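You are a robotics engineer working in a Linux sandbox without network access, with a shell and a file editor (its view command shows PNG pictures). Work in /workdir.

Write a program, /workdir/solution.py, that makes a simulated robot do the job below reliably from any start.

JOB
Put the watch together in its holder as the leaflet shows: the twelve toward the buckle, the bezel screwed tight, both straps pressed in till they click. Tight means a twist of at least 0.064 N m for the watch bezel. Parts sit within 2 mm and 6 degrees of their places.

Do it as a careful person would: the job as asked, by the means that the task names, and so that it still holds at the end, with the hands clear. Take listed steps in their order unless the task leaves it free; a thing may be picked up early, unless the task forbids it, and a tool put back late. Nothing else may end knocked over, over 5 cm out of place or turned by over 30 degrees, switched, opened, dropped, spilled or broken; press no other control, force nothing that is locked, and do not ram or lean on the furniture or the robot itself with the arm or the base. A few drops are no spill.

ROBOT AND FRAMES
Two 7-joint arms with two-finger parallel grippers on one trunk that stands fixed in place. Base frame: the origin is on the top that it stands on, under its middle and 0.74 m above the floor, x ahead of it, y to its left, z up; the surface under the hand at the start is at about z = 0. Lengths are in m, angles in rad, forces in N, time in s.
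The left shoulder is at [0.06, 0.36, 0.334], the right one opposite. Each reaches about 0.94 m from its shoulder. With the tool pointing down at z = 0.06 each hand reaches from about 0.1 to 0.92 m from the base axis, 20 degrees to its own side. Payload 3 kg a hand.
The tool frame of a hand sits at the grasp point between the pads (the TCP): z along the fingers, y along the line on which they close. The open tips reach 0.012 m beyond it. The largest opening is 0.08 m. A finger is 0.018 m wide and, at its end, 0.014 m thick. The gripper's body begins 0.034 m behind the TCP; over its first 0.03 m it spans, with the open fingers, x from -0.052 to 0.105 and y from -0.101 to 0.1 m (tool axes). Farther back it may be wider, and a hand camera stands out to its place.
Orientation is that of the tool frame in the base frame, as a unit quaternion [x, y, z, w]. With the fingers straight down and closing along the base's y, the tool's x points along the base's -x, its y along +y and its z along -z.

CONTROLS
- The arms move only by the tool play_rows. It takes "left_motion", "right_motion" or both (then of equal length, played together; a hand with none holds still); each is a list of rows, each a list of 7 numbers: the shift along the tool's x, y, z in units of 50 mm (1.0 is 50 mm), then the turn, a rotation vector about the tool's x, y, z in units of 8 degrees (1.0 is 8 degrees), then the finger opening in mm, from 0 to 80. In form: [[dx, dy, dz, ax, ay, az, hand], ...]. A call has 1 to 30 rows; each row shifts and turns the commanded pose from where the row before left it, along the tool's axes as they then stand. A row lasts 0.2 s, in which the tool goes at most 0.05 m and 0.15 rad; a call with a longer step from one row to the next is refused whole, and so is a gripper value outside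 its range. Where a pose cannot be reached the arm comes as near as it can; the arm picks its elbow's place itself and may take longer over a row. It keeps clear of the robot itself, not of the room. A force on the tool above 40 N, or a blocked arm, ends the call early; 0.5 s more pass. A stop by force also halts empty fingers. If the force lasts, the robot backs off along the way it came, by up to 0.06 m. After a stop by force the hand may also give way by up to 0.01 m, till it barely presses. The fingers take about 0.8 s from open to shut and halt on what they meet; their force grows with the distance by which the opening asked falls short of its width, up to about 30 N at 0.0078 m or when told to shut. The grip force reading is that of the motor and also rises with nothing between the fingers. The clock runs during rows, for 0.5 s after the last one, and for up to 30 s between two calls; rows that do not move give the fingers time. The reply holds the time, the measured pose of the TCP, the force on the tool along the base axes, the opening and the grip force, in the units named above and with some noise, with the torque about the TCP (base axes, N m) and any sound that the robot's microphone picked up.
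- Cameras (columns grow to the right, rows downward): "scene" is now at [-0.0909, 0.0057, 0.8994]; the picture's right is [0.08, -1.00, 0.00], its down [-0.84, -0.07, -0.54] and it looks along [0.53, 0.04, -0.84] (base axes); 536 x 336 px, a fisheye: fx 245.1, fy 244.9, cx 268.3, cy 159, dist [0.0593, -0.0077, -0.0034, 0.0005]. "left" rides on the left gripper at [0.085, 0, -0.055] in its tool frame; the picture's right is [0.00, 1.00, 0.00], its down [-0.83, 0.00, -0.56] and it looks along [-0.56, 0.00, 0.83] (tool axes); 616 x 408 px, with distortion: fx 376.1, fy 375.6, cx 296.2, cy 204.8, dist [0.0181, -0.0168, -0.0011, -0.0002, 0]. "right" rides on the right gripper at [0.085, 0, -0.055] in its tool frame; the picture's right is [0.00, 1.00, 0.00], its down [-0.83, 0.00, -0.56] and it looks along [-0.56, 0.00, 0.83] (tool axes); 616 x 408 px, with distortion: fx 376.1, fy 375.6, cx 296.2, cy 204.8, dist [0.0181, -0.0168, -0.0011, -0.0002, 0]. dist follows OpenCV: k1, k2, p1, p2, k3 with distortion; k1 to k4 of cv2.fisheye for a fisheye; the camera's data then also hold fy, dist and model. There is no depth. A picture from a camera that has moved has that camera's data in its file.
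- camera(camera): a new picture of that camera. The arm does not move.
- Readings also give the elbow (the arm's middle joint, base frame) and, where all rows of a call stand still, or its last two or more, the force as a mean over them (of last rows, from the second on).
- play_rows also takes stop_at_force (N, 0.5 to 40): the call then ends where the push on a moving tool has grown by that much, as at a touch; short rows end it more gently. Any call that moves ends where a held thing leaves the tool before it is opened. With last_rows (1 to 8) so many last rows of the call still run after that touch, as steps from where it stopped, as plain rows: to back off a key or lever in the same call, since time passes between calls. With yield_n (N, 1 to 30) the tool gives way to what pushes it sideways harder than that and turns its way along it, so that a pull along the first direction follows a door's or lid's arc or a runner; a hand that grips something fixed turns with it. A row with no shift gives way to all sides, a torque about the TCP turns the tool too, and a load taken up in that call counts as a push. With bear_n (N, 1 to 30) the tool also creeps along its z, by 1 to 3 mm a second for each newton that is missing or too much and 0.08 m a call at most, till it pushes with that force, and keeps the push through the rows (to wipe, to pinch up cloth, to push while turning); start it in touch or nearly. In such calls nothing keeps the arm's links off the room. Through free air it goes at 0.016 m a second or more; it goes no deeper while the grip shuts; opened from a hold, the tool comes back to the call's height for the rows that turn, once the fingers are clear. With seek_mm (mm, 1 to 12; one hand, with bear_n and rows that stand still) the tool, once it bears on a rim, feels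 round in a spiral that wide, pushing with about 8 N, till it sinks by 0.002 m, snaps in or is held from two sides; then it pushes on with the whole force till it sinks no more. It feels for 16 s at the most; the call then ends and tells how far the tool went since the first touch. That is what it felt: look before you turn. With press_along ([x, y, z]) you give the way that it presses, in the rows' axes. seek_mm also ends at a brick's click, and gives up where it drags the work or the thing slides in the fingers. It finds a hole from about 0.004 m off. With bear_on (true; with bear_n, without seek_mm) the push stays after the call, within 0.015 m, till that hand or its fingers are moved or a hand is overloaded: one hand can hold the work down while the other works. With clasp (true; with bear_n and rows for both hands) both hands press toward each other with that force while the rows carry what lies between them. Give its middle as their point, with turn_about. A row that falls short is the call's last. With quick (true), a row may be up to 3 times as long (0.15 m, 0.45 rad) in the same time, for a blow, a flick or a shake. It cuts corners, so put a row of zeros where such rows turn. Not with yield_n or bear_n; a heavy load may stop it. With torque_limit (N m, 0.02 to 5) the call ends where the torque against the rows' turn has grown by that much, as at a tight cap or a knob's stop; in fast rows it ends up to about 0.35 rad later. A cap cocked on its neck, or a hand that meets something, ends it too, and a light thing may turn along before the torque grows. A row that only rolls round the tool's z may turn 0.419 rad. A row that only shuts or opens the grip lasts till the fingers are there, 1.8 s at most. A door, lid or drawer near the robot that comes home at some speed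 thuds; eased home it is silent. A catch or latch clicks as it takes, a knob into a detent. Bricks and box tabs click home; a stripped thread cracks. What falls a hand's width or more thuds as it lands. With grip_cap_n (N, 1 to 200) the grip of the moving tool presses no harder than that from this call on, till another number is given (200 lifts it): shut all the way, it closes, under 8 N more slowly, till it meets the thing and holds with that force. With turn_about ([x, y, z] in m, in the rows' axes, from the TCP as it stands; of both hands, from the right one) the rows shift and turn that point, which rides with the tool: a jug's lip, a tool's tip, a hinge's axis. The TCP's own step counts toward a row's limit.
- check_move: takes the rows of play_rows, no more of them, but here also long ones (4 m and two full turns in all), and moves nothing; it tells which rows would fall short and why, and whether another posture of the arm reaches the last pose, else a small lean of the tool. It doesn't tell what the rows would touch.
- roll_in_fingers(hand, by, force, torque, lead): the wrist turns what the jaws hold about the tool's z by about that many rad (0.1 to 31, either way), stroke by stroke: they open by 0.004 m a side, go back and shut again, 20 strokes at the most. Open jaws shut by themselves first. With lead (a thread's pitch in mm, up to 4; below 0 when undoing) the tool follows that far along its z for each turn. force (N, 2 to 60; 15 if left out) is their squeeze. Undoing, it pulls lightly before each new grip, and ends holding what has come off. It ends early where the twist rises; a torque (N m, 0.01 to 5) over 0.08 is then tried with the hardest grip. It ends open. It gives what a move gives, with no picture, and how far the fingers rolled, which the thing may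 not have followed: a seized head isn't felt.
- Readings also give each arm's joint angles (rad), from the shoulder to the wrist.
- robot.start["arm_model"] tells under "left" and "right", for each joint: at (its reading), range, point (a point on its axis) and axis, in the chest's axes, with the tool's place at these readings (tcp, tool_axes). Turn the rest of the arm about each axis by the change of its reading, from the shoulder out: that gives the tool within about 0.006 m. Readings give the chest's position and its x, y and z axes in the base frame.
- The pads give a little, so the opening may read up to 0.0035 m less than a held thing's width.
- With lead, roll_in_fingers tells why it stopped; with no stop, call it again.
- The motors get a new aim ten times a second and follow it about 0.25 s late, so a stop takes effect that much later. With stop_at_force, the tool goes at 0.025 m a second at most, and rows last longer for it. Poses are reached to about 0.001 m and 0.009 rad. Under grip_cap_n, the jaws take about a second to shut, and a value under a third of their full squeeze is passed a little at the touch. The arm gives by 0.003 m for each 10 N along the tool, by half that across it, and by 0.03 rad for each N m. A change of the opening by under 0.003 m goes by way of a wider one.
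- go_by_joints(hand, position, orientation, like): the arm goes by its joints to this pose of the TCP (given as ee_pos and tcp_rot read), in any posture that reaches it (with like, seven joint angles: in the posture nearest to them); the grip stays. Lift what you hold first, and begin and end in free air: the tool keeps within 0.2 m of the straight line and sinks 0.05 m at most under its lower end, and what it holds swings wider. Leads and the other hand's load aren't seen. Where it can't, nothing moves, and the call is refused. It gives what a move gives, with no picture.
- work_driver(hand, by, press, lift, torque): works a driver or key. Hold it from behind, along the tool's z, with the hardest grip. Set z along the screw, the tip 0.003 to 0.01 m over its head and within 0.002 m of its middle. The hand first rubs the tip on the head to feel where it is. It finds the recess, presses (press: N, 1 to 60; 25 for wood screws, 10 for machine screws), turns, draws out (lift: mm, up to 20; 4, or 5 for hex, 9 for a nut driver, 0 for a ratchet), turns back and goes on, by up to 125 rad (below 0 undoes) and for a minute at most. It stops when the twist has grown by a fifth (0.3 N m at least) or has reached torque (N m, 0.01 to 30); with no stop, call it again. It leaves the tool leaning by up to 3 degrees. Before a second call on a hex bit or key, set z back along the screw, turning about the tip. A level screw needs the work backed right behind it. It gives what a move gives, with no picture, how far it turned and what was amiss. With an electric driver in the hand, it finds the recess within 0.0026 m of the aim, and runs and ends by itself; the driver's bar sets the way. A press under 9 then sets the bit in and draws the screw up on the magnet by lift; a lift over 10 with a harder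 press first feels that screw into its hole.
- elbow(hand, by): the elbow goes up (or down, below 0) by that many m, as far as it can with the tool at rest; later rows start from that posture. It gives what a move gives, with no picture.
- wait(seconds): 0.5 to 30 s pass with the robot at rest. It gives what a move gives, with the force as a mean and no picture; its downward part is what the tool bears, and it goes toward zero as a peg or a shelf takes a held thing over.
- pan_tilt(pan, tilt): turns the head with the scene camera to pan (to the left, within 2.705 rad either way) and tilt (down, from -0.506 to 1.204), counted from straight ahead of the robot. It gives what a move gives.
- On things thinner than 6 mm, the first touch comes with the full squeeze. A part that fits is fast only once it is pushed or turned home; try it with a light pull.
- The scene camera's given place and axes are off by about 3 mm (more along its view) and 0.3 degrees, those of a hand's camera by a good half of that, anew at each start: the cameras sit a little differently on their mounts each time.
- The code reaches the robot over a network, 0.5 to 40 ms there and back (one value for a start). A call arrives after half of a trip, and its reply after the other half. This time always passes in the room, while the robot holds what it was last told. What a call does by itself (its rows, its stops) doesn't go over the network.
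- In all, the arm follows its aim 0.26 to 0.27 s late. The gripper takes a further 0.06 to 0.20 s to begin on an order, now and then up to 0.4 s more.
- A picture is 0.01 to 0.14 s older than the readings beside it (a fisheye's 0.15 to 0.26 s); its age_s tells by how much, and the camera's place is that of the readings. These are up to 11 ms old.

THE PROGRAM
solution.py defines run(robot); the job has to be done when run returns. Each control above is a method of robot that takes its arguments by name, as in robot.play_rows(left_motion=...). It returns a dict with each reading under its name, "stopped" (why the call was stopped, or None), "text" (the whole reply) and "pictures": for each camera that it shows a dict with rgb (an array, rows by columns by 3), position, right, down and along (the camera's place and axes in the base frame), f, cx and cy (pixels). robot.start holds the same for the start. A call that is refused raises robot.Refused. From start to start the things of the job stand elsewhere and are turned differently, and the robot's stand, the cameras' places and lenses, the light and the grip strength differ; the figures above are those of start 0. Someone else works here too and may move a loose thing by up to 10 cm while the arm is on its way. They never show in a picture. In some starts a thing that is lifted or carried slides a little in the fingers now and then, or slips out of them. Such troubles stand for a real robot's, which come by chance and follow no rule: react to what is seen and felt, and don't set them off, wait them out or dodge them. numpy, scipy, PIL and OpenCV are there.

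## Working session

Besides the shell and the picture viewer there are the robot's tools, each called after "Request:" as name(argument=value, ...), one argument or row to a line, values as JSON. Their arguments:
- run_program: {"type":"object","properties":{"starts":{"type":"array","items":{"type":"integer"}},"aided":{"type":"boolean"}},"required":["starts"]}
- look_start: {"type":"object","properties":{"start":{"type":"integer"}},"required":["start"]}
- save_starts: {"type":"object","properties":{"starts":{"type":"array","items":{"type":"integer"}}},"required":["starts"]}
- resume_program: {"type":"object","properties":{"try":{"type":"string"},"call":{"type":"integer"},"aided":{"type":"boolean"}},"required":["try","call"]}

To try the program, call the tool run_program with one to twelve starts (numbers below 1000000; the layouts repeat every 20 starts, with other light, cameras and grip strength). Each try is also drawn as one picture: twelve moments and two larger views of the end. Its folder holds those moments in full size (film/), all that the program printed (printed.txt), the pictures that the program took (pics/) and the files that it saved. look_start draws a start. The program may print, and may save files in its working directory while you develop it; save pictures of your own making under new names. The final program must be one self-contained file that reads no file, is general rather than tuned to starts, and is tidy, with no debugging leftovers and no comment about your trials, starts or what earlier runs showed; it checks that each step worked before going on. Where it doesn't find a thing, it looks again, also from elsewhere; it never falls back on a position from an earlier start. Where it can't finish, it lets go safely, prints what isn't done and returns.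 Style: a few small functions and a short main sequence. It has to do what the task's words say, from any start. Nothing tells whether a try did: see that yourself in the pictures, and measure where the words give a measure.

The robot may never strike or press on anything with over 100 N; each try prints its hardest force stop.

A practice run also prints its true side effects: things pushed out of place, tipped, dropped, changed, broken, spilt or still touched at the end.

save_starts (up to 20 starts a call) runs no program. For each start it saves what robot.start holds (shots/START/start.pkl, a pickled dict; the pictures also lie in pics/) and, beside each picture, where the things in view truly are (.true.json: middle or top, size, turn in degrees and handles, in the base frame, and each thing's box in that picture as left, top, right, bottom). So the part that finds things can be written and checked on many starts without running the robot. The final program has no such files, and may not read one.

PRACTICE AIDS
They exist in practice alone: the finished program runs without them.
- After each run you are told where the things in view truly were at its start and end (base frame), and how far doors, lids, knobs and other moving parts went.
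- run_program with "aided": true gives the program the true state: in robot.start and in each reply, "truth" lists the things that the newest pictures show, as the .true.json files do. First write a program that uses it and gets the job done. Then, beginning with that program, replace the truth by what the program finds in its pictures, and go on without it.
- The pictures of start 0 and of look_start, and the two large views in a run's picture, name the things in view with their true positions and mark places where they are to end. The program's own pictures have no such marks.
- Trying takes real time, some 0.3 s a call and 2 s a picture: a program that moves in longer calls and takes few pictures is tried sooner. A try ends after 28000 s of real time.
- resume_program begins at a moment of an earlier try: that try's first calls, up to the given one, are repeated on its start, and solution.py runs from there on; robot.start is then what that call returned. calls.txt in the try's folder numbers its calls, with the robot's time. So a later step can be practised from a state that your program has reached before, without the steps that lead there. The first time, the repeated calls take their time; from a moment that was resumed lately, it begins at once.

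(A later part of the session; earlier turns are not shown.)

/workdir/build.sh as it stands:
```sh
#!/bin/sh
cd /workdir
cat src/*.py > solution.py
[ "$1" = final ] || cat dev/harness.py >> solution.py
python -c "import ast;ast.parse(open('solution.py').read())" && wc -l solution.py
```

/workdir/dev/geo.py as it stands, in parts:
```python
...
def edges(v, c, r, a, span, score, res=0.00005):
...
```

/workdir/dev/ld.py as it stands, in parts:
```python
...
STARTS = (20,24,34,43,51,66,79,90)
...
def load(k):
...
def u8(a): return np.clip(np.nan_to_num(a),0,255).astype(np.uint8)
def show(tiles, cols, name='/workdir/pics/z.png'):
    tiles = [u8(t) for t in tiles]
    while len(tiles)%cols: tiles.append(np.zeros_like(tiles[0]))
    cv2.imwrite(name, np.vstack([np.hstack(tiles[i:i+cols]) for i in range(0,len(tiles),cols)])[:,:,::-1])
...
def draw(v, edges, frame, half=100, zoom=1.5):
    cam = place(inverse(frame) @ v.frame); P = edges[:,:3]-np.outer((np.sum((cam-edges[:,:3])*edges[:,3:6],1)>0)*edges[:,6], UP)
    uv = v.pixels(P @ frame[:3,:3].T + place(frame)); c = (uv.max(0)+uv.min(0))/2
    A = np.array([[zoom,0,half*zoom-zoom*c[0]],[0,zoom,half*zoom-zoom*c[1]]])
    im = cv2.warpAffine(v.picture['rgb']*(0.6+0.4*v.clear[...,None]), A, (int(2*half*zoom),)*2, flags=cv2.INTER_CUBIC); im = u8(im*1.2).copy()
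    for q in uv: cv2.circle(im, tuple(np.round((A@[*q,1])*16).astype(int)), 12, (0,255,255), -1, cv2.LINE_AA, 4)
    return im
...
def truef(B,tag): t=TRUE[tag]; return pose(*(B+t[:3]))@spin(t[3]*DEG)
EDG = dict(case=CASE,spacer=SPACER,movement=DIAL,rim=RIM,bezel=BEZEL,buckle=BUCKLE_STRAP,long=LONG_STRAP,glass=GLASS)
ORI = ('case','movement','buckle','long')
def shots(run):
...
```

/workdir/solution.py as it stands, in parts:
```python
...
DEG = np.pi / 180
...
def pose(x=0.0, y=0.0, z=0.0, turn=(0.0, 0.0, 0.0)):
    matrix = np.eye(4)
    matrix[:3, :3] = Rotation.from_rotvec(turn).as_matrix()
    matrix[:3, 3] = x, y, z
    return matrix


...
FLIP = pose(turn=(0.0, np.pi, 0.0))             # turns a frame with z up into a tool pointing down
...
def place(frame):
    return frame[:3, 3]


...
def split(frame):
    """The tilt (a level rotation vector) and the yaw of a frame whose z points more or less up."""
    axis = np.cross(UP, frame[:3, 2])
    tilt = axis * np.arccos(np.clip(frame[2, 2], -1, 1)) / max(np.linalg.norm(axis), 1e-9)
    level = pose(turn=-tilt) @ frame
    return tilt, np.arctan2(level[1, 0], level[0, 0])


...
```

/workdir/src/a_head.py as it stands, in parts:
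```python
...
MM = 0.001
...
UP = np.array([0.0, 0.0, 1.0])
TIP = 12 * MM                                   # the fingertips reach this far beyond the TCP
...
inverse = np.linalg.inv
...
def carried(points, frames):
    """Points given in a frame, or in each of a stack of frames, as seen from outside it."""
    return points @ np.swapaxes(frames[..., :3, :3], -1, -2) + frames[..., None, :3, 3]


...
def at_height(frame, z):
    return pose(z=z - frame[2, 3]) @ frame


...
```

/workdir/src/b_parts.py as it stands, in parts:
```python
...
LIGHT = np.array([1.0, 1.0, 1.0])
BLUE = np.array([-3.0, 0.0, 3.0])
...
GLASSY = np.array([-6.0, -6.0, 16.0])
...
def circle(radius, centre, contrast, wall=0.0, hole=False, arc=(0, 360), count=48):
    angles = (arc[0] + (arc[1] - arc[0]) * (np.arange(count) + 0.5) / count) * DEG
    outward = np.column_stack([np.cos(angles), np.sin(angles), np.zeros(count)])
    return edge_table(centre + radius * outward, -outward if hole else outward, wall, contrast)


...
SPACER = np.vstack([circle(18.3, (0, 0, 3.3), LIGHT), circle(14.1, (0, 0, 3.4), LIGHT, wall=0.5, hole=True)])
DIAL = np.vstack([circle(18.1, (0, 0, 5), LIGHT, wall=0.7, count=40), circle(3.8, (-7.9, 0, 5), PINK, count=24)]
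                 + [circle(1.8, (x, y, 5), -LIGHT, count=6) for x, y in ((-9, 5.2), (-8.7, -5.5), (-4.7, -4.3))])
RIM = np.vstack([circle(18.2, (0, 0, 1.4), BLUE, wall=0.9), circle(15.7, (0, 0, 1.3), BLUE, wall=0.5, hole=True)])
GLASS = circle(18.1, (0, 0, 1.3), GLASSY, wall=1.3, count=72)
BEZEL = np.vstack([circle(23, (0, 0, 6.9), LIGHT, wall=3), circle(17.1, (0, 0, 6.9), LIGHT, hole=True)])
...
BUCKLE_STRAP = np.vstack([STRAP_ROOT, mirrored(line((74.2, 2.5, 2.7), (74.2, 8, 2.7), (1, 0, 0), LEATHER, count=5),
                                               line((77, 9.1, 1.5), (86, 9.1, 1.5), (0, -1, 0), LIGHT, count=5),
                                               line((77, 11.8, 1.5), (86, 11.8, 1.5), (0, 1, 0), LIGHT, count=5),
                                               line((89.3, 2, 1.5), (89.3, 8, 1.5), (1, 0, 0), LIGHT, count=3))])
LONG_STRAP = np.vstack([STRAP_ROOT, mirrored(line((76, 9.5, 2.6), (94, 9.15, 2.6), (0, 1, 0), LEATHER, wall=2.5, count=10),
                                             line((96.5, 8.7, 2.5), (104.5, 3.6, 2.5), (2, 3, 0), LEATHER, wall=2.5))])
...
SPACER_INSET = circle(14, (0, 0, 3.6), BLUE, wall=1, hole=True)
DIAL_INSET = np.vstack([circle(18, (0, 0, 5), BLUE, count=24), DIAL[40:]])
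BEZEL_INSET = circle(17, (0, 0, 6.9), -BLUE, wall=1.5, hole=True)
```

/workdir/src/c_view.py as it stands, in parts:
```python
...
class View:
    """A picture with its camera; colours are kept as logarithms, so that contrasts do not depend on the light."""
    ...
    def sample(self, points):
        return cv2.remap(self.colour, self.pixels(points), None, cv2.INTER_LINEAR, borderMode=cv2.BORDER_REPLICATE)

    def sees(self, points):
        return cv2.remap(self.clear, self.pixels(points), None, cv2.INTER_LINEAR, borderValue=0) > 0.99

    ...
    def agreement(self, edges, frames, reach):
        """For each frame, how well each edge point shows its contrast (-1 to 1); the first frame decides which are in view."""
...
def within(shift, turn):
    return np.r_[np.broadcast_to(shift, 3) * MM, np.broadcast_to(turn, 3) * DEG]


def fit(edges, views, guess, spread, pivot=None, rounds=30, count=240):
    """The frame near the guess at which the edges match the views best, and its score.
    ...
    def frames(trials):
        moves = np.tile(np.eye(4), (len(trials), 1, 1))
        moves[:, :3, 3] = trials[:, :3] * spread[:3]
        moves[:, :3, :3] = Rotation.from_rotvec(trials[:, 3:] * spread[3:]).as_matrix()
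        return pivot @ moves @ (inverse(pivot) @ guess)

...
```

```bash
cd /workdir && sed -n '18,75p' runs/027_start44/log.txt | cut -c1-230; echo; grep -E "watch movement|DIAL|roll_in|open watch" runs/027_start33/log.txt | cut -c1-200
```

```text
[ 16   26s] > search long strap
[ 16   26s] < search [ 266.4  107.7   19.1    1.     4.7   89.8] [260.7 116.2  -2.5   5.8   6.5  88.8]
[ 16   26s] > search glass
[ 16   26s] < search [212.1  50.1  20.3   0.3   1.5 -90. ] [155.9 200.1  42.8  -4.8  -3.5 -90. ]
[ 25   47s]   fit SPACER [142.8 215.3  22.5   0.4   0.1 -90. ] q=0.97 moved [ 0.6 -0.   1.1] [-0.1 -0.7 -0. ] q0=0.93
[ 25   47s] > pick_up spacer ring
[ 28   50s]     feel right 1 calls, err [ 1.4 -0.8  2. ] at [ 143.6  213.8   31.5    0.2    0.2   89.8] 
[ 30   52s]     settle right 2 calls, err [ 0.4  0.1 -0.1] at [ 142.7  214.8   33.6    0.2    0.2   89.8] 
[ 31   54s]     grip 0 0.0358 10.2 [0.3, 0.3, -0.2] right [ 1.   0.7  0.4  2.1 -0.5  0.5  0.2]
[ 32   56s]         truth movement spacer ring [142. 217.  82. -90.   0.]
[ 32   56s] > drop_in spacer ring
[ 33   59s]         truth movement spacer ring [139.  49.  83. -90.   1.]
[ 35   60s]         truth movement spacer ring [138.  49.  70. -90.   1.]
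[ 37   61s]         truth movement spacer ring [137.  49.  62. -90.   0.]
[ 39   62s]         truth movement spacer ring [138.  50.  54. -90.   1.]
[ 41   64s]         truth movement spacer ring [139.  52.  81. -90.   1.]
[ 43   66s]         truth movement spacer ring [184.  71.  81. -90.   0.]
[ 45   68s]         truth movement spacer ring [ 85.  69.  84. -90.   1.]
[ 46   68s]   fit CASE [138.   49.9  40.8   0.    0.  -90.1] q=0.94 moved [ 0.2 -0.   0.1] [ 0.   0.  -0.1] q0=0.93
[ 46   68s]   fit SPACER IN HAND q=0.25 moved [-0.6 -0.3  0.2] [-0.2 -8.5  0. ] q0=0.14
[ 47   70s]         truth movement spacer ring [137.  52.  55. -90.   0.]
[ 48   72s]         truth movement spacer ring [138.  50.  55. -90.   0.]
[ 48   72s]     settle right 1 calls, err [ 0.   0.2  0.1] at [137.9  49.6  63.2  -0.1  -0.6  89.8] 
[ 49   73s]         truth movement spacer ring [139.  49.  50. -90.   0.]
[ 50   74s]     settle right 1 calls, err [-0.3 -0.1 -0.5] at [138.2  49.9  57.8  -0.1  -0.1  89.8] 
[ 51   75s]         truth movement spacer ring [138.  51.  46. -90.   0.]
[ 51   75s]     feel right 1 calls, err [-0.9  0.1  0.2] at [138.   50.5  54.1  -0.   -0.6  89.8] 
[ 52   76s]     settle right 1 calls, err [-0.8  0.1  0.2] at [138.   50.4  54.1  -0.   -0.6  89.8] 
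[ 53   77s]         truth movement spacer ring [138.  51.  34. -90.   0.]
[ 53   77s]     grip 46.0 0.0457 0.0 [0.3, 0.3, -0.7] right [ 0.8  0.3  0.5  2.6 -0.6  0.3  0.2]
[ 54   78s] > looks_seated spacer ring
[ 59   81s]   fit CASE [138.   50.1  40.7   0.    0.  -90.1] q=0.93 moved [-0.1  0.2 -0.1] [ 0.   0.   0.1] q0=0.93
[ 59   81s]   fit SPACER_INSET [138.   50.9  31.3   2.7   0.1 -90.1] q=0.46 moved [ 0.   0.8 -0.5] [ 2.7  0.1  0. ] q0=0.43
[ 59   81s] < looks_seated False
[ 68   86s]   fit SPACER [143.1 216.1  20.3   3.6  -1.5 -90. ] q=0.19 moved [ 0.3  0.9 -2.2] [ 3.2 -1.5 -0. ] q0=0.03
[ 68   86s]   fit SPACER [143.  220.8  27.6  23.9  -3.7 -90. ] q=0.12 moved [ 0.2  5.5  5.1] [23.5 -3.7 -0.1] q0=0.03
[ 68   86s] > survey
[ 74   94s] > search spacer ring
[ 74   94s] < search [ 141.3 -114.1   28.3   -6.2   16.4  -90.1] [202.6 149.9  23.4   0.7   1.9 -90.1]
[ 76  101s] > come
[ 82  107s]   fit SPACER [ 144.6 -112.8   33.9  -10.9   12.5  -89.2] q=0.39 moved [ 3.3  1.4  5.5] [-4.5 -3.7  1.7] q0=0.16
[ 82  107s]   fit SPACER [ 142.9 -114.3   31.9  -17.4   -0.4  -87.5] q=0.40 moved [ 1.5 -0.2  3.5] [-10.8 -16.1   5. ] q0=0.16
[ 84  112s] > come
[ 90  117s]   fit SPACER [203.2 150.5  24.2   0.6   0.4 -90.1] q=0.48 moved [ 0.6  0.5  0.8] [-0.1 -1.4 -0. ] q0=0.39
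[ 90  117s]   fit SPACER [203.2 150.5  24.2   0.6   0.4 -90.1] q=0.47 moved [ 0.6  0.5  0.8] [-0.1 -1.5 -0. ] q0=0.39
[ 90  117s] > survey
[ 96  126s] > search spacer ring
[ 96  126s] < search [202.5 150.2  23.2  -1.1   3.3 -90.1]
[ 96  126s] > survey
[ 98  132s] > come
[104  139s] > search spacer ring
[104  139s] < search [200.8 152.8  17.8   3.    3.2 -90.1] [ 143.5 -114.    32.2  -21.4    7.6  -90.1]
[104  139s] > survey
[106  145s] > come
[112  152s] > search spacer ring
[112  152s] < search [201.5 150.8  19.6   2.5   0.7 -90.1] [ 145.1 -121.5   25.3  -13.8   20.9  -90.1]
[113  157s] > come
[119  163s]   fit SPACER [ 144.4 -115.1   31.7  -18.9   13.6  -88.3] q=0.42 moved [-0.8  6.4  6.4] [-4.5 -6.7  3.5] q0=0.15

[ 54   76s]   fit DIAL [ 303.2  100.    23.2   -0.1    0.4 -114.3] q=0.94 moved [ 0.1 -0.1  0.9] [-0.7 -2.  -0.8] q0=0.88
[ 59   84s]         truth watch movement [ 303.  100.   79. -115.    0.]
[ 60   87s]         truth watch movement [238.   0.  78. -90.   0.]
[ 62   88s]         truth watch movement [238.  -1.  68. -90.   0.]
[ 64   89s]         truth watch movement [238.   0.  59. -91.   0.]
[ 66   90s]         truth watch movement [237.   0.  51. -90.   0.]
[ 68   91s]         truth watch movement [238.   0.  80. -90.   0.]
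[ 70   93s]         truth watch movement [277.  32.  79. -90.   0.]
[ 72   95s]         truth watch movement [181.   6.  79. -90.   0.]
[ 73   95s]   fit DIAL IN HAND q=0.71 moved [-0.9  0.2  1. ] [ 0.3  0.2  0.6] q0=0.66
[ 74   97s]         truth watch movement [238.  -1.  53. -90.   1.]
[ 75   99s]         truth watch movement [238.  -1.  47. -90.   0.]
[ 76  100s]         truth watch movement [238.  -1.  43. -90.   0.]
[ 77  101s]         truth watch movement [238.   0.  35. -89.   0.]
[ 83  106s]   fit DIAL_INSET [238.2   0.2  31.7  -2.7   0.1 -88.2] q=0.79 moved [ 0.2  0.2 -0.2] [-2.7  0.1  1.7] q0=0.75
[193  228s]     roll_in_fingers  HEARD None [ 237.7    0.5   50.3] [0.4, -0.1, -0.4] 2.199 [ 0.3  0.4  0.6  2.6 -0.8  0.3 -2.1]
[195  243s]     roll_in_fingers  HEARD None [237.6  -0.4  50. ] [0.2, -0.2, 0.3] 2.199 [ 0.4  0.3  0.5  2.7 -0.7  0.3 -1.1]
[197  257s]     roll_in_fingers  HEARD None [237.8  -0.1  49.6] [0.6, -0.5, -0.2] 2.199 [ 0.4  0.3  0.6  2.7 -0.7  0.3 -1.1]
[199  270s]     roll_in_fingers  HEARD None [238.3  -0.6  50.1] [-0.1, 0.0, 0.3] 2.199 [ 0.4  0.3  0.5  2.7 -0.7  0.3 -1.1]
[201  284s]     roll_in_fingers  HEARD None [237.8  -0.7  49.8] [0.5, -0.5, 0.5] 2.199 [ 0.4  0.3  0.6  2.6 -0.7  0.3 -1.1]
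[203  305s]     roll_in_fingers the twist at the wrist rose to the torque asked for HEARD None [237.8  -0.6  49.2] [0.5, -0.4, -0.2] 1.571 [ 0.5  0.3  0.5  2.7 -0.6  0.2 -0.8]
[203  305s]         truth watch movement [238.   0.  34. -85.   0.]
```

```bash
cd /workdir/dev && cat > t18.py <<'EOF'
from ld import *
import sys
tiles=[]
S, view = shots('027_start33')
P=dict(zip(['spacer ring','movement','dial rim','glass','bezel','buckle strap','long strap'],[SPACER,DIAL,RIM,GLASS,BEZEL,BUCKLE_STRAP,LONG_STRAP]))
for s in S:
    if 'hover' in s:
        for i in s['views']:
            tiles.append(u8(cv2.resize(view(i).picture['rgb'][108:,130:470],None,fx=0.8,fy=0.8,interpolation=cv2.INTER_AREA)*1.15))
n=len(tiles)//4
show([tiles[4*j+i] for i in range(4) for j in range(n)],n)
EOF
python t18.py
```

```text
(no output)
```

View /workdir/pics/z.png

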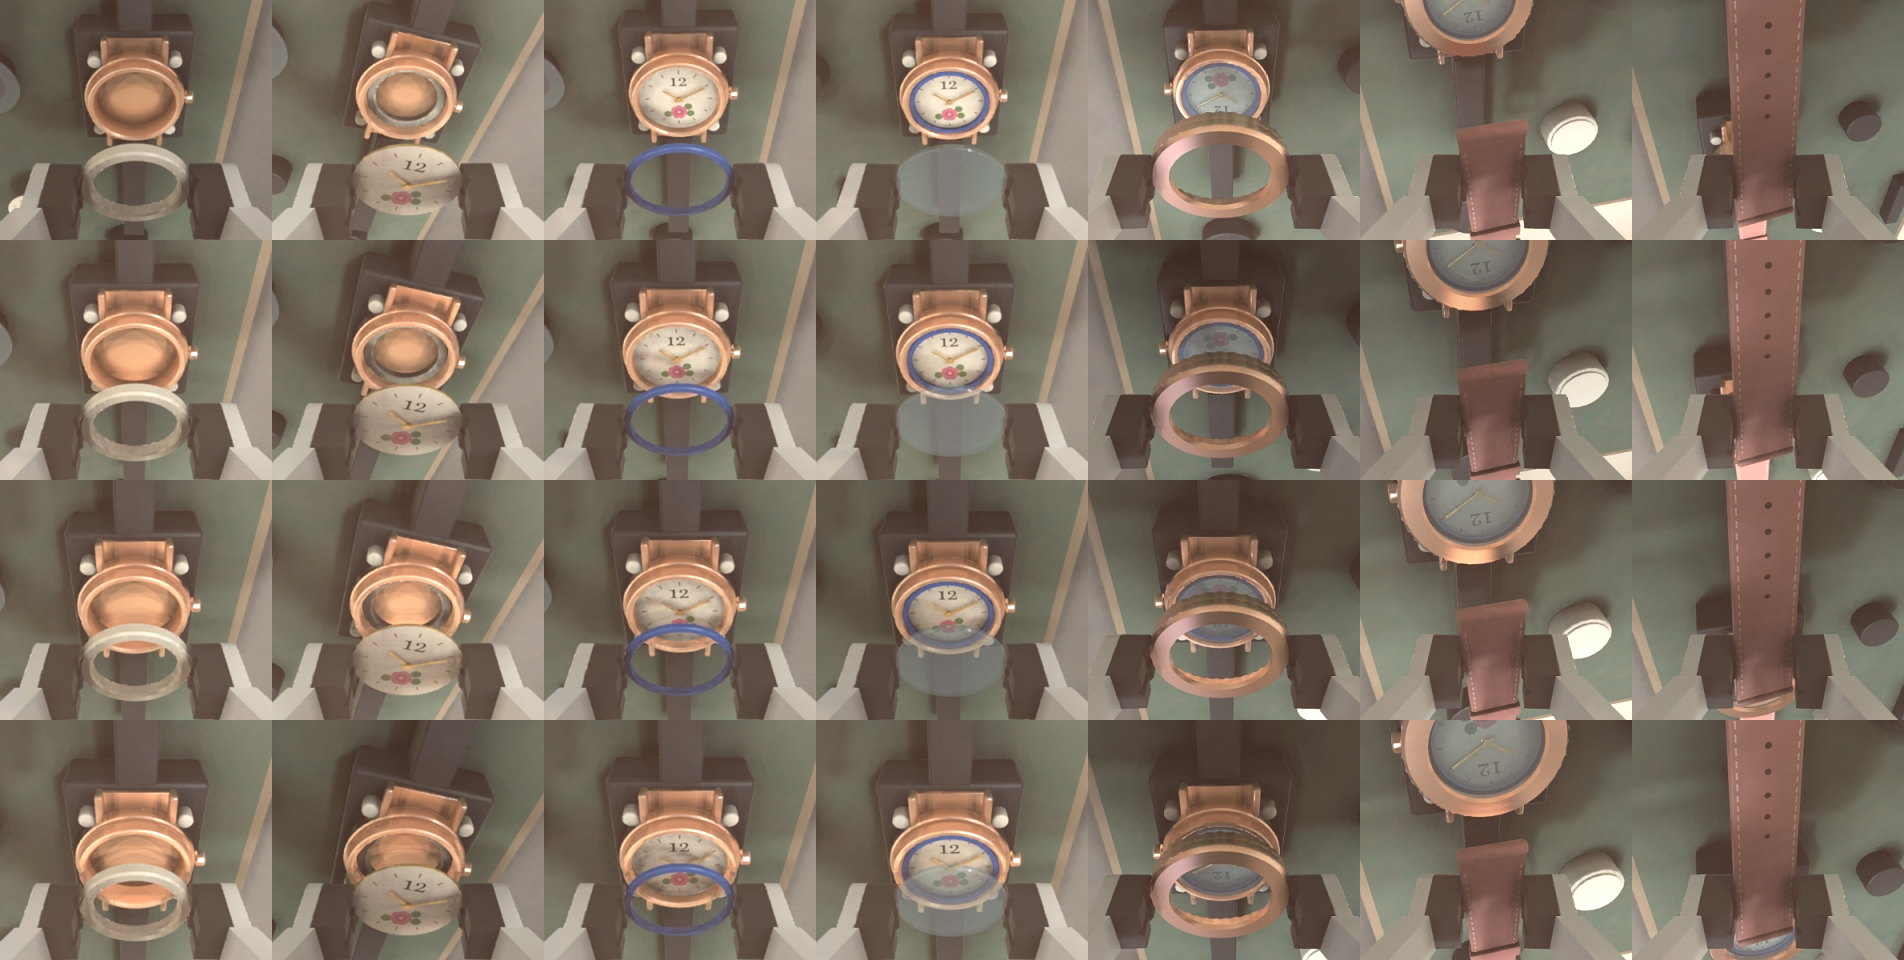

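```bash
cd /workdir && sed -n '190,206p' runs/027_start33/calls.txt | cut -c1-200; awk '/screw_on bezel/{f=1} /pick_up buckle/{f=0} f' runs/027_start33/log.txt | cut -c1-200; grep -n -B12 -A3 "left the tool" runs/027_start44/log.txt | cut -c1-200
cat > dev/exp_roll.py <<'EOF'

def run(robot):
    np.set_printoptions(suppress=True, precision=1, linewidth=200)
    def show(tag, r):
        t = pose(*r['left_ee_pos'], turn=Rotation.from_quat(r['left_tcp_rot']).as_rotvec()); tl, y = split(t @ FLIP)
        print(tag, round(r['t']), place(t)*1000, tl[:2]/DEG, round(y/DEG), r['left_force'], r['left_ft_torque'], r['left_opening'], (r.get('stopped') or '')[:50], r.get('fingers rolled'))
        print('    ', [(x['name'][-8:], [round(c*1000) for c in x['centre']], x['yaw'], x['tilt']) for x in r.get('truth', []) if 'size' in x and 'strap' not in x['name'] and 'leaflet' not in x['name']])
    show('start', robot.start)
    show('grip', robot.play_rows(left_motion=[[0,0,0,0,0,0,0]]*2, grip_cap_n=15))
    for i in range(14):
        r = robot.play_rows(left_motion=[[0,0,0,0,0,0.5,0]]*2, torque_limit=0.1); show('turn', r)
        if r['stopped']: break
    for i in range(3):
        show('more', robot.play_rows(left_motion=[[0,0,0,0,0,0.15,0]]*2))
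    show('open', robot.play_rows(left_motion=[[0,0,0,0,0,0,70]]*2))
EOF
./build.sh final; cat dev/exp_roll.py >> solution.py
```

```text
190 217.1 s play_rows
191 218.1 s play_rows
192 220.8 s play_rows
193 228.4 s roll_in_fingers
194 234.7 s play_rows
195 243.4 s roll_in_fingers
196 248.0 s play_rows
197 256.7 s roll_in_fingers
198 261.3 s play_rows
199 270.3 s roll_in_fingers
200 274.8 s play_rows
201 283.6 s roll_in_fingers
202 288.1 s play_rows
203 305.4 s roll_in_fingers
204 306.8 s play_rows
205 306.8 s check_move
206 309.0 s play_rows
[171  199s] > screw_on bezel
[172  202s]         truth watch bezel [238.   0.  81. -90.   1.]
[174  203s]         truth watch bezel [238.   0.  67. -90.   1.]
[176  204s]         truth watch bezel [238.   0.  59. -90.   1.]
[178  205s]         truth watch bezel [238.   0.  52. -91.   1.]
[180  207s]         truth watch bezel [238.   0.  79. -90.   1.]
[182  208s]         truth watch bezel [183. -20.  80. -91.   1.]
[184  210s]         truth watch bezel [285. -22.  80. -90.   1.]
[185  210s]   fit CASE [238.    0.2  41.1   0.    0.  -89.9] q=0.94 moved [-0.1  0.4  0. ] [ 0.   0.   0.2] q0=0.92
[185  210s]   fit BEZEL IN HAND q=0.25 moved [ 0.6 -0.2 -0.1] [-0.2  4.7  0. ] q0=0.13
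[186  213s]         truth watch bezel [237.   0.  54. -90.   1.]
[186  213s]     settle left 0 calls, err [-0.2 -0.7  0.1] at [237.1   0.3  64.1   0.6   0.1 -90.3] 
[187  214s]         truth watch bezel [239.   1.  48. -90.   1.]
[191  218s]     settle left 4 calls, err [-0.4 -0.1  0.7] at [237.7   0.1  57.5   0.6   0.1 -90.3] 
[192  221s]         truth watch bezel [238.   0.  42. -90.   0.]
[193  228s]     roll_in_fingers  HEARD None [ 237.7    0.5   50.3] [0.4, -0.1, -0.4] 2.199 [ 0.3  0.4  0.6  2.6 -0.8  0.3 -2.1]
[193  228s]         truth watch bezel [ 238.    0.   42.  144.    0.]
[195  243s]     roll_in_fingers  HEARD None [237.6  -0.4  50. ] [0.2, -0.2, 0.3] 2.199 [ 0.4  0.3  0.5  2.7 -0.7  0.3 -1.1]
[195  243s]         truth watch bezel [ 238.    0.   41.   18.    0.]
[197  257s]     roll_in_fingers  HEARD None [237.8  -0.1  49.6] [0.6, -0.5, -0.2] 2.199 [ 0.4  0.3  0.6  2.7 -0.7  0.3 -1.1]
[197  257s]         truth watch bezel [ 238.    0.   41. -108.    0.]
[199  270s]     roll_in_fingers  HEARD None [238.3  -0.6  50.1] [-0.1, 0.0, 0.3] 2.199 [ 0.4  0.3  0.5  2.7 -0.7  0.3 -1.1]
[199  270s]         truth watch bezel [238.  -1.  41. 126.   0.]
[201  284s]     roll_in_fingers  HEARD None [237.8  -0.7  49.8] [0.5, -0.5, 0.5] 2.199 [ 0.4  0.3  0.6  2.6 -0.7  0.3 -1.1]
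[201  284s]         truth watch bezel [ 238.    0.   40.    0.    0.]
[203  305s]     roll_in_fingers the twist at the wrist rose to the torque asked for HEARD None [237.8  -0.6  49.2] [0.5, -0.4, -0.2] 1.571 [ 0.5  0.3  0.5  2.7 -0.6  0.2 -0.8]
[203  305s]         truth watch movement [238.   0.  34. -85.   0.]
[203  305s]         truth dial rim [238.   0.  38. -86.   0.]
[203  305s]         truth watch glass [238.  -1.  40. -88.   0.]
[203  305s]         truth watch bezel [238.   0.  40. -88.   0.]
[204  307s] > looks_seated bezel
[209  310s]   fit CASE [238.2  -0.4  41.1   0.    0.  -89.1] q=0.86 moved [ 0.2 -0.6 -0. ] [ 0.   0.   0.8] q0=0.80
[209  310s]   fit BEZEL_INSET [238.3  -1.   35.2   0.7  -0.3 -89.1] q=0.69 moved [ 0.1 -0.6 -0.9] [ 0.7 -0.3 -0. ] q0=0.62
[209  310s] < looks_seated True
[214  314s]   fit BUCKLE_STRAP [366.6 -67.3  21.3  -0.2  -0.1 -89.7] q=0.86 moved [-0.9 -0.2 -0.3] [ 0.3 -0.7  0.2] q0=0.54
70-[104  139s] > survey
71-[106  145s] > come
72-[112  152s] > search spacer ring
73-[112  152s] < search [201.5 150.8  19.6   2.5   0.7 -90.1] [ 145.1 -121.5   25.3  -13.8   20.9  -90.1]
74-[113  157s] > come
75-[119  163s]   fit SPACER [ 144.4 -115.1   31.7  -18.9   13.6  -88.3] q=0.42 moved [-0.8  6.4  6.4] [-4.5 -6.7  3.5] q0=0.15
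76-[119  163s]   fit SPACER [ 144.2 -115.2   31.6  -19.9   10.9  -87.8] q=0.41 moved [-0.9  6.3  6.2] [-5.3 -9.1  4.4] q0=0.15
77-[119  163s] > nudge
78-[127  167s]   fit CASE [138.   50.2  41.1   0.    0.  -90.1] q=0.96 moved [-0.   0.1  0.4] [ 0.  0. -0.] q0=0.95
79-[130  172s]     settle left 2 calls, err [ 0.5 -0.3 -0.6] at [137.4  50.3  70.7   0.    0.1 -44.9] 
80-[132  174s]     settle left 1 calls, err [-0.4 -0.3  0.3] at [138.   49.7  63.8   0.    0.1 -44.9] 
81-[133  177s]     feel left 1 calls, err [ 0.1 -1.1  0.9] at [137.1  49.5  53.2   0.    0.1 -44.9] 
82:[134  180s]     play_rows stopped in row 1 (left hand): the held thing left the tool; the commanded pose is now the measured one HEARD None [ 137.2   49.5   53.5] [-0.2, 0.4, 1.6]  [ 1.1  0.1  0.1 
83-[135  182s] > looks_seated spacer ring
84-[143  186s]   fit CASE [138.3  50.8  41.2   0.    0.  -90.2] q=0.95 moved [ 0.4  0.6  0.1] [ 0.   0.  -0.1] q0=0.89
85-[143  186s]   fit SPACER_INSET [138.8  51.3  32.2  -0.8  -1.7 -90.2] q=0.39 moved [ 0.5  0.5 -0.1] [-0.8 -1.7  0. ] q0=0.33
761 solution.py
```

Request:
resume_program(
  try="027_start33",
  call=202,
  aided=true,
)

```text
start 33: the program ran to its end; ended at 305 s after 17 calls; force stops 0; side effects: none; picture: runs/028_start33/film.png
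truly, at the start (base frame, m): watch movement middle [0.303, 0.1, 0.026], turned -115.0 degrees; watch bezel middle [0.243, -0.168, 0.027], turned -90.0 degrees; buckle strap middle [0.367, -0.113, 0.024], turned -90.0 degrees; long watch strap middle [0.367, 0.111, 0.023], turned -90.0 degrees; watch leaflet middle [0.523, 0.013, 0.133], turned -88.0 degrees; watch board middle [0.288, 0.0, 0.018], turned -90.0 degrees; open watch case middle [0.236, 0.0, 0.035], turned -90.0 degrees
truly, at the end (base frame, m): buckle strap middle [0.367, -0.113, 0.024], turned -90.0 degrees; watch board middle [0.288, 0.0, 0.018], turned -90.0 degrees; watch leaflet middle [0.523, 0.013, 0.133], turned -88.0 degrees
movement', [238, -1, 34], -90.0, 0), ('ch bezel', [238, -1, 40], -55.0, 0), ('tch case', [236, -1, 35], -90.0, 0), ('ch board', [288, 0, 18], -90.0, 0)]
turn 297 [237.7  -0.5  49.3] [0.2 0.2] -94 [0.5, 0.9, 0.6] [0.01, 0.03, 0.02] 0.0465  None
     [('movement', [238, 0, 34], -90.0, 0), ('ch bezel', [238, -1, 40], -63.0, 0), ('tch case', [236, -1, 35], -90.0, 0), ('ch board', [288, 0, 18], -90.0, 0)]
turn 298 [237.9  -0.5  49.3] [-0.1  0.2] -102 [0.2, 0.4, 0.4] [-0.04, 0.03, 0.01] 0.0465  None
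     [('movement', [238, -1, 34], -91.0, 0), ('ch bezel', [238, -1, 40], -71.0, 0), ('tch case', [236, -1, 35], -91.0, 0), ('ch board', [288, 0, 18], -90.0, 0)]
turn 299 [237.9  -0.5  49.2] [-0.1  0.2] -110 [0.2, 0.2, 0.2] [-0.01, 0.03, 0.09] 0.0465  None
     [('movement', [238, -1, 34], -91.0, 0), ('ch bezel', [238, -1, 40], -79.0, 0), ('tch case', [236, -1, 35], -91.0, 0), ('ch board', [288, 0, 18], -90.0, 0)]
turn 300 [237.9  -0.6  49.2] [-0.   0.3] -118 [-0.3, -0.2, 0.1] [0.01, 0.02, 0.08] 0.0464  None
     [('movement', [238, -1, 34], -91.0, 0), ('ch bezel', [238, -1, 40], -85.0, 0), ('tch case', [236, -1, 35], -91.0, 0), ('ch board', [288, 0, 18], -90.0, 0)]
turn 301 [237.9  -0.6  49.2] [-0.1  0.2] -125 [0.5, -0.5, 0.3] [0.02, 0.01, 0.04] 0.0464 stopped in row 2 (left hand): the torque grew by t None
     [('movement', [238, -1, 34], -91.0, 0), ('ch bezel', [238, -1, 40], -91.0, 0), ('tch case', [236, -1, 35], -91.0, 0), ('ch board', [288, 0, 18], -90.0, 0)]
more 302 [238.3  -0.3  49.2] [-0.   0.3] -127 [0.6, 1.5, -0.3] [-0.01, -0.02, 0.33] 0.0464  None
     [('movement', [238, -1, 34], -91.0, 0), ('ch bezel', [238, -1, 40], -91.0, 0), ('tch case', [236, -1, 35], -91.0, 0), ('ch board', [288, 0, 18], -90.0, 0)]
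more 303 [238.4  -0.4  49.2] [0.  0.3] -129 [-0.3, 0.4, -0.8] [0.02, 0.0, 0.33] 0.0466  None
     [('movement', [238, -1, 34], -91.0, 0), ('ch bezel', [238, -1, 40], -91.0, 0), ('tch case', [236, -1, 35], -91.0, 0), ('ch board', [288, 0, 18], -90.0, 0)]
more 304 [238.3  -0.5  49.2] [0.  0.3] -132 [0.1, -0.1, 0.5] [0.01, 0.01, 0.26] 0.0469  None
     [('movement', [238, -1, 34], -91.0, 0), ('ch bezel', [238, -1, 40], -91.0, 0), ('tch case', [236, -1, 35], -91.0, 0), ('ch board', [288, 0, 18], -90.0, 0)]
open 305 [238.3  -0.5  49.2] [0.  0.3] -132 [0.7, 0.4, -0.4] [-0.01, -0.01, 0.0] 0.0699  None
     [('movement', [238, -1, 34], -91.0, 0), ('ch bezel', [238, -1, 40], -91.0, 0), ('tch case', [236, -1, 35], -91.0, 0), ('ch board', [288, 0, 18], -90.0, 0)]
```

```bash
cd /workdir/dev && cat > t19.py <<'EOF'
from ld import *
tiles=[]
for run in ('027_start44','027_start33','025_start120','025_start108','023_start28','023_start100'):
    S, view = shots(run)
    s=[s for s in S if s.get('fit')=='SPACER_INSET'][0]
    print(run, s['q'])
    for i in s['views']:
        tiles.append(draw(view(i), SPACER_INSET, s['guess'], half=90, zoom=2))
show(tiles,4)
EOF
python t19.py
```

```text
027_start44 0.4601024811191851
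027_start33 0.5135749396483017
025_start120 0.5323222599048507
025_start108 0.5801544374187002
023_start28 0.6133897164862557
023_start100 0.6087215702292578
```

View /workdir/pics/z.png

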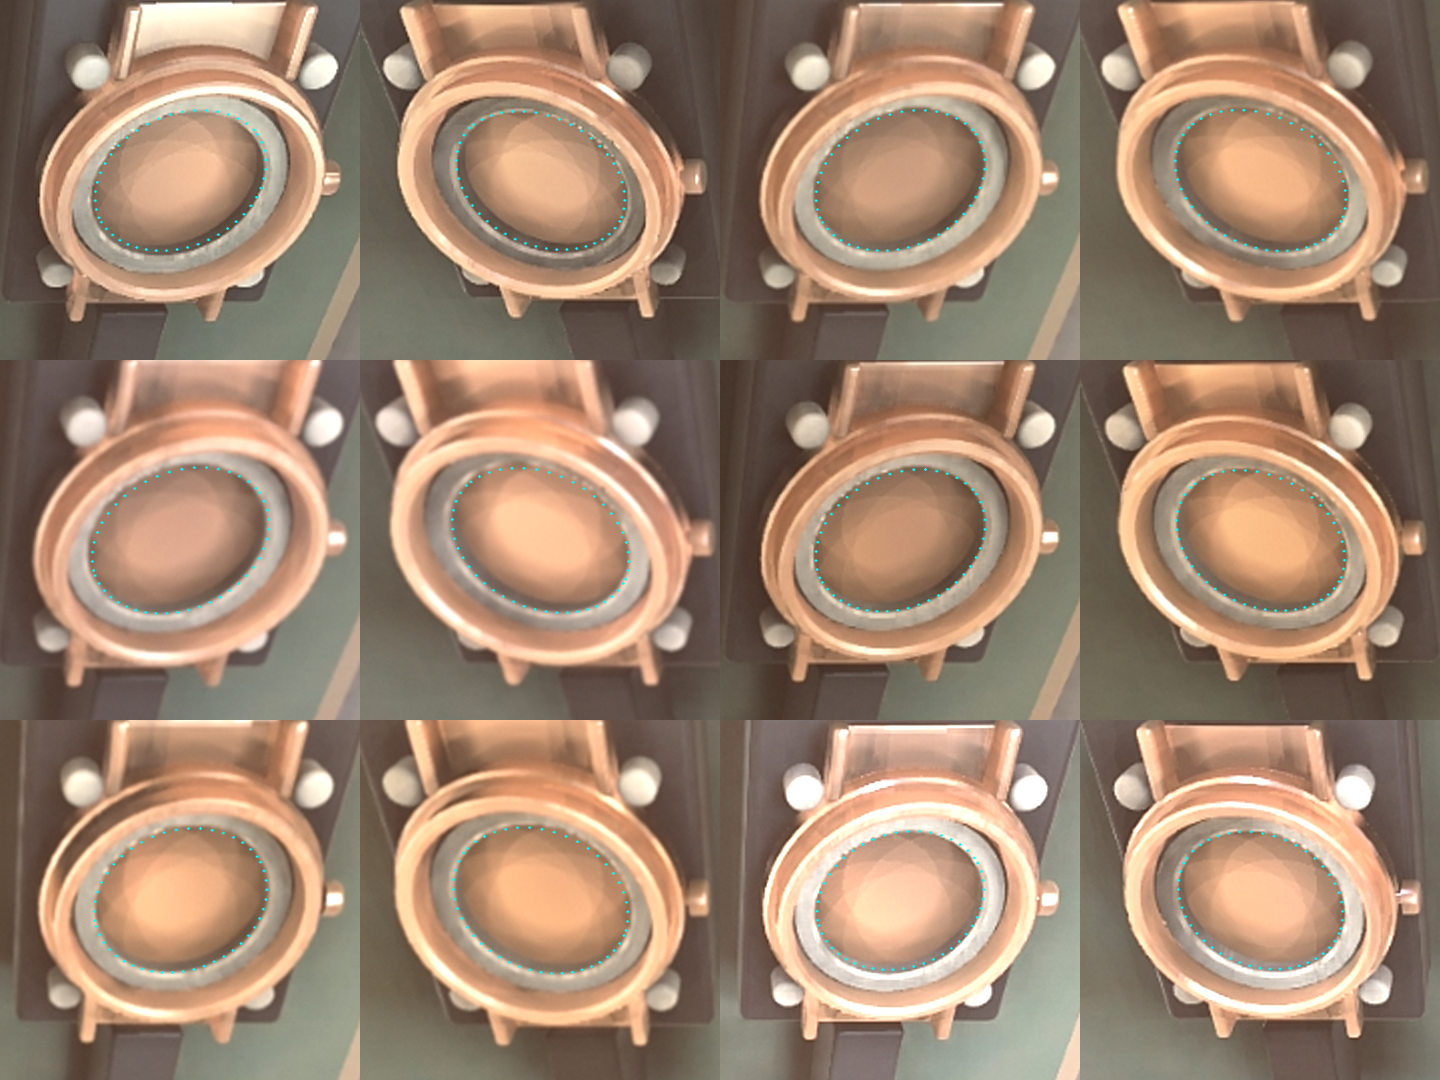

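```bash
cd /workdir/dev && cat > mk.py <<'EOF'
# labelled samples: (kind, tag, [ (picture, frame, tool, opening) ], true frame)
from ld import *
out=[]
def pack(s, hand=False):
    p={k:v for k,v in s['pic'].items() if k!='truth'}; p['rgb']=cv2.imencode('.png',p['rgb'])[1]
    if hand: return (p, s['mount'], np.eye(4), s['opening'])
    return (p, s['view'].frame, s['tool'], s['opening'])
for k in STARTS:
    S,B=load(k)
    for tag in EDG:
        V=[s for s in S if s['tag']==tag]
        if V: out.append(('stand',tag,[pack(s) for s in V[:2]],truef(B,tag),k))
TAG=dict(SPACER='spacer',DIAL='movement',RIM='rim',GLASS='glass',BEZEL='bezel',BUCKLE_STRAP='buckle',LONG_STRAP='long')
NAME=dict(zip(['spacer ring','movement','dial rim','glass','bezel','buckle strap','long strap'],TAG.values()))
SEAT=dict(spacer=pose(z=-.009),movement=pose(z=-.009),rim=pose(z=-.004),glass=pose(z=-.002),bezel=pose(z=-.005))
for run in sys.argv[1:]:
    S, view = shots(run); case=None; last=None
    for s in S:
        if s.get('fit')=='CASE': case=s['frame']; last=s['views']
        if s.get('hand') and (s['fit'] in('SPACER','BEZEL') or s['q']>0.5):
            g=s['guess'].copy()
            if 'STRAP' in s['fit']: g=s['frame']
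            else: g[1,3]=0
            for i in s['views']: view(i); out.append(('hand',TAG[s['fit']],[pack(S[i],True)],g,run))
        if 'hover' in s:
            g=s['held'].copy(); g[1,3]=0
            if 'strap' in s['hover']: g=s['refit']
            for i in s['views'][:3]: view(i); out.append(('hand',NAME[s['hover']],[pack(S[i],True)],g,run))
        if s.get('fit') in TAG and not s['hand'] and s['views']!=last and s['q']>0.8 and abs(s['frame'][2,3]-0.022)<0.002 and s['frame'][2,2]>0.99 and '120' not in run or 0:
            tag=TAG[s['fit']]; B=np.round((place(case)+[0.05,0,0]-[0.0005,0,0])/0.0125)*0.0125*[1,1,0]+[0.0005,0,0]
            [view(i) for i in s['views']]
            if s['n']<200: out.append(('stand',tag,[pack(S[i]) for i in s['views']],truef(B,tag),run))
        if s.get('fit') in ('SPACER_INSET','DIAL_INSET','BEZEL_INSET','RIM') and s['views']==last and not s['hand'] and s['q']>0.45:
            tag=dict(SPACER_INSET='spacer',DIAL_INSET='movement',BEZEL_INSET='bezel',RIM='rim')[s['fit']]
            [view(i) for i in s['views']]
            out.append(('inset',tag,[pack(S[i]) for i in s['views']],at_height(case,0.041)@SEAT[tag],run))
pickle.dump(out,open('set.pkl','wb'))
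import collections; print(sorted(collections.Counter((o[0],o[1]) for o in out).items()))
EOF
python mk.py 023_start28 023_start100 025_start108 025_start120 027_start33 027_start44
cat >> ld.py <<'EOF'
def samples(kind, tag, name='set.pkl', _c={}):
    if name not in _c: _c[name] = pickle.load(open('/workdir/dev/'+name,'rb'))
    out=[]
    for o in _c[name]:
        if o[0]==kind and o[1]==tag:
            V=[]
            for p,f,tool,op in o[2]:
                p=dict(p); p['rgb']=cv2.imdecode(p['rgb'],1); v=View(p); v.frame=f; v.hide_fingers(tool,op); V.append(v)
            out.append((V,o[3],o[4]))
    return out
EOF
```

```text
[(('hand', 'bezel'), 11), (('hand', 'buckle'), 7), (('hand', 'glass'), 11), (('hand', 'long'), 7), (('hand', 'movement'), 11), (('hand', 'rim'), 11), (('hand', 'spacer'), 18), (('inset', 'bezel'), 3), (('inset', 'movement'), 4), (('inset', 'rim'), 4), (('inset', 'spacer'), 8), (('stand', 'bezel'), 11), (('stand', 'buckle'), 9), (('stand', 'case'), 8), (('stand', 'glass'), 11), (('stand', 'long'), 8), (('stand', 'movement'), 12), (('stand', 'rim'), 11), (('stand', 'spacer'), 13)]
```

```bash
cd /workdir/dev && cat > t20.py <<'EOF'
from ld import *
from scipy.optimize import minimize
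old_ag = View.agreement
def new_ag(self, edges, frames, reach):
    points, normals, wall, contrast = edges[:, :3], edges[:, 3:6], edges[:, 6], edges[:, 7:]
    camera = place(inverse(frames[0]) @ self.frame)
    foot = points - np.outer(wall * (np.sum((camera - points) * normals, axis=1) > 0), UP)
    shown = self.sees(carried(points, frames[:1]))[0]
    if not shown.any(): return np.zeros((len(frames), 0))
    reach = max(reach, np.linalg.norm(camera) / self.picture['f'])
    inside, outside = (self.sample(carried(p[shown], frames)) for p in (points - reach * normals, foot + reach * normals))
    return np.tanh(np.sum((inside - outside) * contrast[shown], axis=-1))
def evaluate(name, tag, E, kinds=('stand','hand')):
    rnd=np.random.default_rng(1)
    for kind in kinds:
        R=[]
        for V,f,_ in samples(kind,tag):
            ori = tag in ORI
            if kind=='hand':
                g,q=fit(E,V,pose(*rnd.normal(0,1,3)*[1.5*MM,0,1.5*MM])@f,within((2.5,.5,2.5),(1.5,6,2*ori)),pivot=pose(z=0.8*TIP))
                c=np.r_[E[:,:3].mean(0),1]
                R.append(np.r_[((g-f)@c)[:3]*1000, Rotation.from_matrix((g@inverse(f))[:3,:3]).as_rotvec()/DEG,q])
            else:
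                g,q=fit(E,V,pose(*rnd.normal(0,1,3)*MM)@f,within(2.5,(4,4,4*ori)))
                R.append(np.r_[place(inverse(f)@g)*1000, Rotation.from_matrix((inverse(f)@g)[:3,:3]).as_rotvec()/DEG,q])
        R=np.array(R); print(name.ljust(12),kind.ljust(5),'mean',R.mean(0),'max',np.abs(R[:,:6]).max(0),'qmin',round(R[:,6].min(),2))
if __name__=='__main__':
    for tag in ('spacer','movement','rim','glass','bezel'):
        evaluate(tag+' old',tag,EDG[tag])
    View.agreement=new_ag
    W=np.array([5.,-3,0.5])
    N=dict(spacer=np.vstack([circle(18.1,(0,0,4),W,wall=4),circle(14,(0,0,4),W,wall=4,hole=True)]),
           rim=np.vstack([circle(18.1,(0,0,2),BLUE,wall=2),circle(15.6,(0,0,2),BLUE,wall=2,hole=True)]),
           glass=circle(18,(0,0,2.5),GLASSY,wall=2.5,count=72),
           bezel=np.vstack([circle(23,(0,0,7.5),W,wall=7.5),circle(17.1,(0,0,7.5),W,wall=3,hole=True)]))
    for tag,E in N.items(): evaluate(tag+' new',tag,E)
EOF
time python t20.py
```

```text
spacer old   stand mean [-0.2   0.19 -0.37  0.87  0.59  0.    0.96] max [0.62 0.59 1.06 1.75 1.77 0.  ] qmin 0.93
spacer old   hand  mean [-0.29 -0.11  1.7   0.14 -2.27 -0.    0.39] max [2.53 0.43 4.4  1.56 9.45 0.  ] qmin 0.21
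movement old stand mean [-0.26 -0.05 -0.35 -0.19  0.33  0.32  0.94] max [0.56 0.24 0.92 0.41 0.83 0.6 ] qmin 0.93
movement old hand  mean [-0.32 -0.08  0.38  0.27  0.42  0.09  0.75] max [1.05 0.17 1.06 0.74 1.41 1.18] qmin 0.66
rim old      stand mean [ 0.01  0.18 -0.22  0.53 -0.06  0.    0.89] max [0.18 0.41 0.46 0.82 0.36 0.  ] qmin 0.85
rim old      hand  mean [-0.47 -0.02  0.51  0.94  0.82 -0.    0.68] max [0.78 0.05 0.89 2.2  1.18 0.  ] qmin 0.62
glass old    stand mean [ 0.1   0.24 -0.43  0.82 -0.13  0.    0.95] max [0.28 0.72 0.93 1.74 0.43 0.  ] qmin 0.91
glass old    hand  mean [ 0.24 -0.11 -0.49 -0.36  0.4   0.    0.83] max [0.98 0.34 1.35 0.93 2.24 0.  ] qmin 0.71
bezel old    stand mean [-0.03 -0.08 -0.57  0.3   0.05  0.    0.87] max [0.27 0.8  0.96 1.72 0.61 0.  ] qmin 0.82
bezel old    hand  mean [ 0.19 -0.07  0.42  0.06  3.09  0.    0.46] max [0.83 0.43 1.38 1.1  7.99 0.  ] qmin 0.25
spacer new   stand mean [-0.2   0.18 -0.8   1.12  0.79  0.    0.93] max [0.56 0.55 1.36 1.62 1.52 0.  ] qmin 0.9
spacer new   hand  mean [-1.15  0.    1.22  0.    0.45 -0.    0.56] max [3.23 0.55 4.37 1.7  6.24 0.  ] qmin 0.41
rim new      stand mean [ 0.02  0.11 -0.62  1.46 -0.15  0.    0.91] max [0.17 0.31 0.83 1.75 0.41 0.  ] qmin 0.88
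rim new      hand  mean [-0.21 -0.01  0.63  0.84 -0.02 -0.    0.73] max [0.45 0.04 1.02 2.23 0.49 0.  ] qmin 0.68
glass new    stand mean [ 0.12  0.18 -1.42  1.11  0.02  0.    0.95] max [0.34 0.66 1.93 2.1  0.68 0.  ] qmin 0.91
glass new    hand  mean [ 0.48 -0.01  0.56 -0.09  0.18  0.    0.85] max [1.24 0.54 1.27 0.78 2.49 0.  ] qmin 0.75
bezel new    stand mean [-0.05 -0.06 -0.91  0.13  0.05  0.    0.94] max [0.27 0.58 1.44 0.75 0.47 0.  ] qmin 0.9
bezel new    hand  mean [ 0.18 -0.01  0.87  0.48  0.62  0.    0.78] max [1.5  0.23 1.93 1.89 2.66 0.  ] qmin 0.64
real	0m47.631s
user	0m47.334s
sys	0m0.444s
```

```bash
cd /workdir/dev && cat > t21.py <<'EOF'
from t20 import *
View.agreement=new_ag
def opt(name, sets, make, x0, step=0.7):
    def f(x, reach=0.45*MM, each=False):
        E=make(*x); m=[np.hstack([v.agreement(E,fr[None],reach)[0] for V,fr,_ in S for v in V]).mean() for S in sets]
        return np.array(m) if each else -np.mean(m)
    r=minimize(f,x0,method='Nelder-Mead',options=dict(initial_simplex=np.vstack([x0,np.array(x0)+np.diag(np.broadcast_to(step,len(x0)))]),xatol=.03,fatol=1e-3,maxfev=700))
    print(name.ljust(12),'->',r.x,f(x0,each=True),f(r.x,each=True),f(r.x,0.8*MM,True))
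def con(l,rg,b,norm=None):
    c=l*np.ones(3)+rg*np.array([1,-1,0])+b*np.array([-.5,-.5,1])
    return c if norm is None else c*min(1,norm/np.linalg.norm(c))
if __name__=='__main__':
  for tag,(ro,ri,h,x) in dict(spacer=(18.1,14,4,(1,4,0)),rim=(18.1,15.6,2,(0,-1,3)),bezel=(23,17.1,7.5,(1,4,0))).items():
    sets=[samples('stand',tag),samples('hand',tag)]
    for norm in (8,14):
        opt(f'{tag} con',sets,lambda l,rg,b:np.vstack([circle(ro,(0,0,h),con(l,rg,b,norm),wall=h),circle(ri,(0,0,h),con(l,rg,b,norm),wall=h,hole=True)]),x,step=1.5)
  opt('glass con',[samples('stand','glass'),samples('hand','glass')],lambda l,rg,b:circle(18,(0,0,2.5),con(l,rg,b,18),wall=2.5),(1,0,14),step=2)
  for tag in ('spacer','bezel'):
    for V,f,run in samples('hand',tag)[::2]:
        v=V[0]; r,h=dict(spacer=(16,4),bezel=(20,7.5))[tag]
        P=lambda r,z: carried(circle(r,(0,0,z),LIGHT)[:,:3],f[None])
        a=np.median(v.sample(P(r,h))[0][v.sees(P(r,h))[0]],0); b=np.median(v.sample(P(r*0.55,h))[0],0)
        d=a-b; print(tag,run,'light',round(d.mean(),2),'rg',round(d[0]-d[1],2),'b',round(d[2]-d[:2].mean(),2))
EOF
time python t21.py
```

```text
spacer con   -> [ 7.64  3.08 -3.13] [0.88 0.45] [0.99 0.64] [1.   0.67]
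spacer con   -> [10.86  6.04 -7.08] [0.88 0.45] [1.   0.68] [1.   0.71]
rim con      -> [-0.59 -0.66  7.23] [0.77 0.57] [0.95 0.82] [0.99 0.9 ]
rim con      -> [-2.52 -1.05 27.39] [0.77 0.57] [0.99 0.92] [1.   0.97]
bezel con    -> [  5.68  10.76 -12.23] [0.85 0.54] [0.96 0.63] [0.99 0.69]
bezel con    -> [  3.32  12.76 -13.05] [0.85 0.54] [0.96 0.72] [0.99 0.76]
glass con    -> [ 6.8  -4.48 16.58] [0.71 0.51] [0.87 0.54] [0.96 0.6 ]
spacer 023_start28 light 0.17 rg 0.08 b -0.07
spacer 023_start100 light 0.23 rg 0.07 b -0.03
spacer 025_start108 light 0.04 rg -0.02 b 0.01
spacer 025_start120 light 0.14 rg 0.0 b 0.01
spacer 027_start33 light 0.09 rg 0.01 b -0.01
spacer 027_start33 light 0.27 rg 0.07 b -0.03
spacer 027_start33 light 0.38 rg 0.07 b -0.04
spacer 027_start44 light 0.13 rg 0.1 b -0.04
spacer 027_start44 light 0.36 rg 0.11 b -0.05
bezel 023_start28 light 0.39 rg 0.23 b -0.24
bezel 023_start100 light 0.34 rg 0.19 b -0.18
bezel 025_start120 light -0.03 rg 0.17 b -0.13
bezel 027_start33 light -0.04 rg 0.24 b -0.18
bezel 027_start33 light 0.07 rg 0.29 b -0.19
bezel 027_start33 light 0.09 rg 0.24 b -0.19
real	0m12.550s
user	0m11.647s
sys	0m1.088s
```

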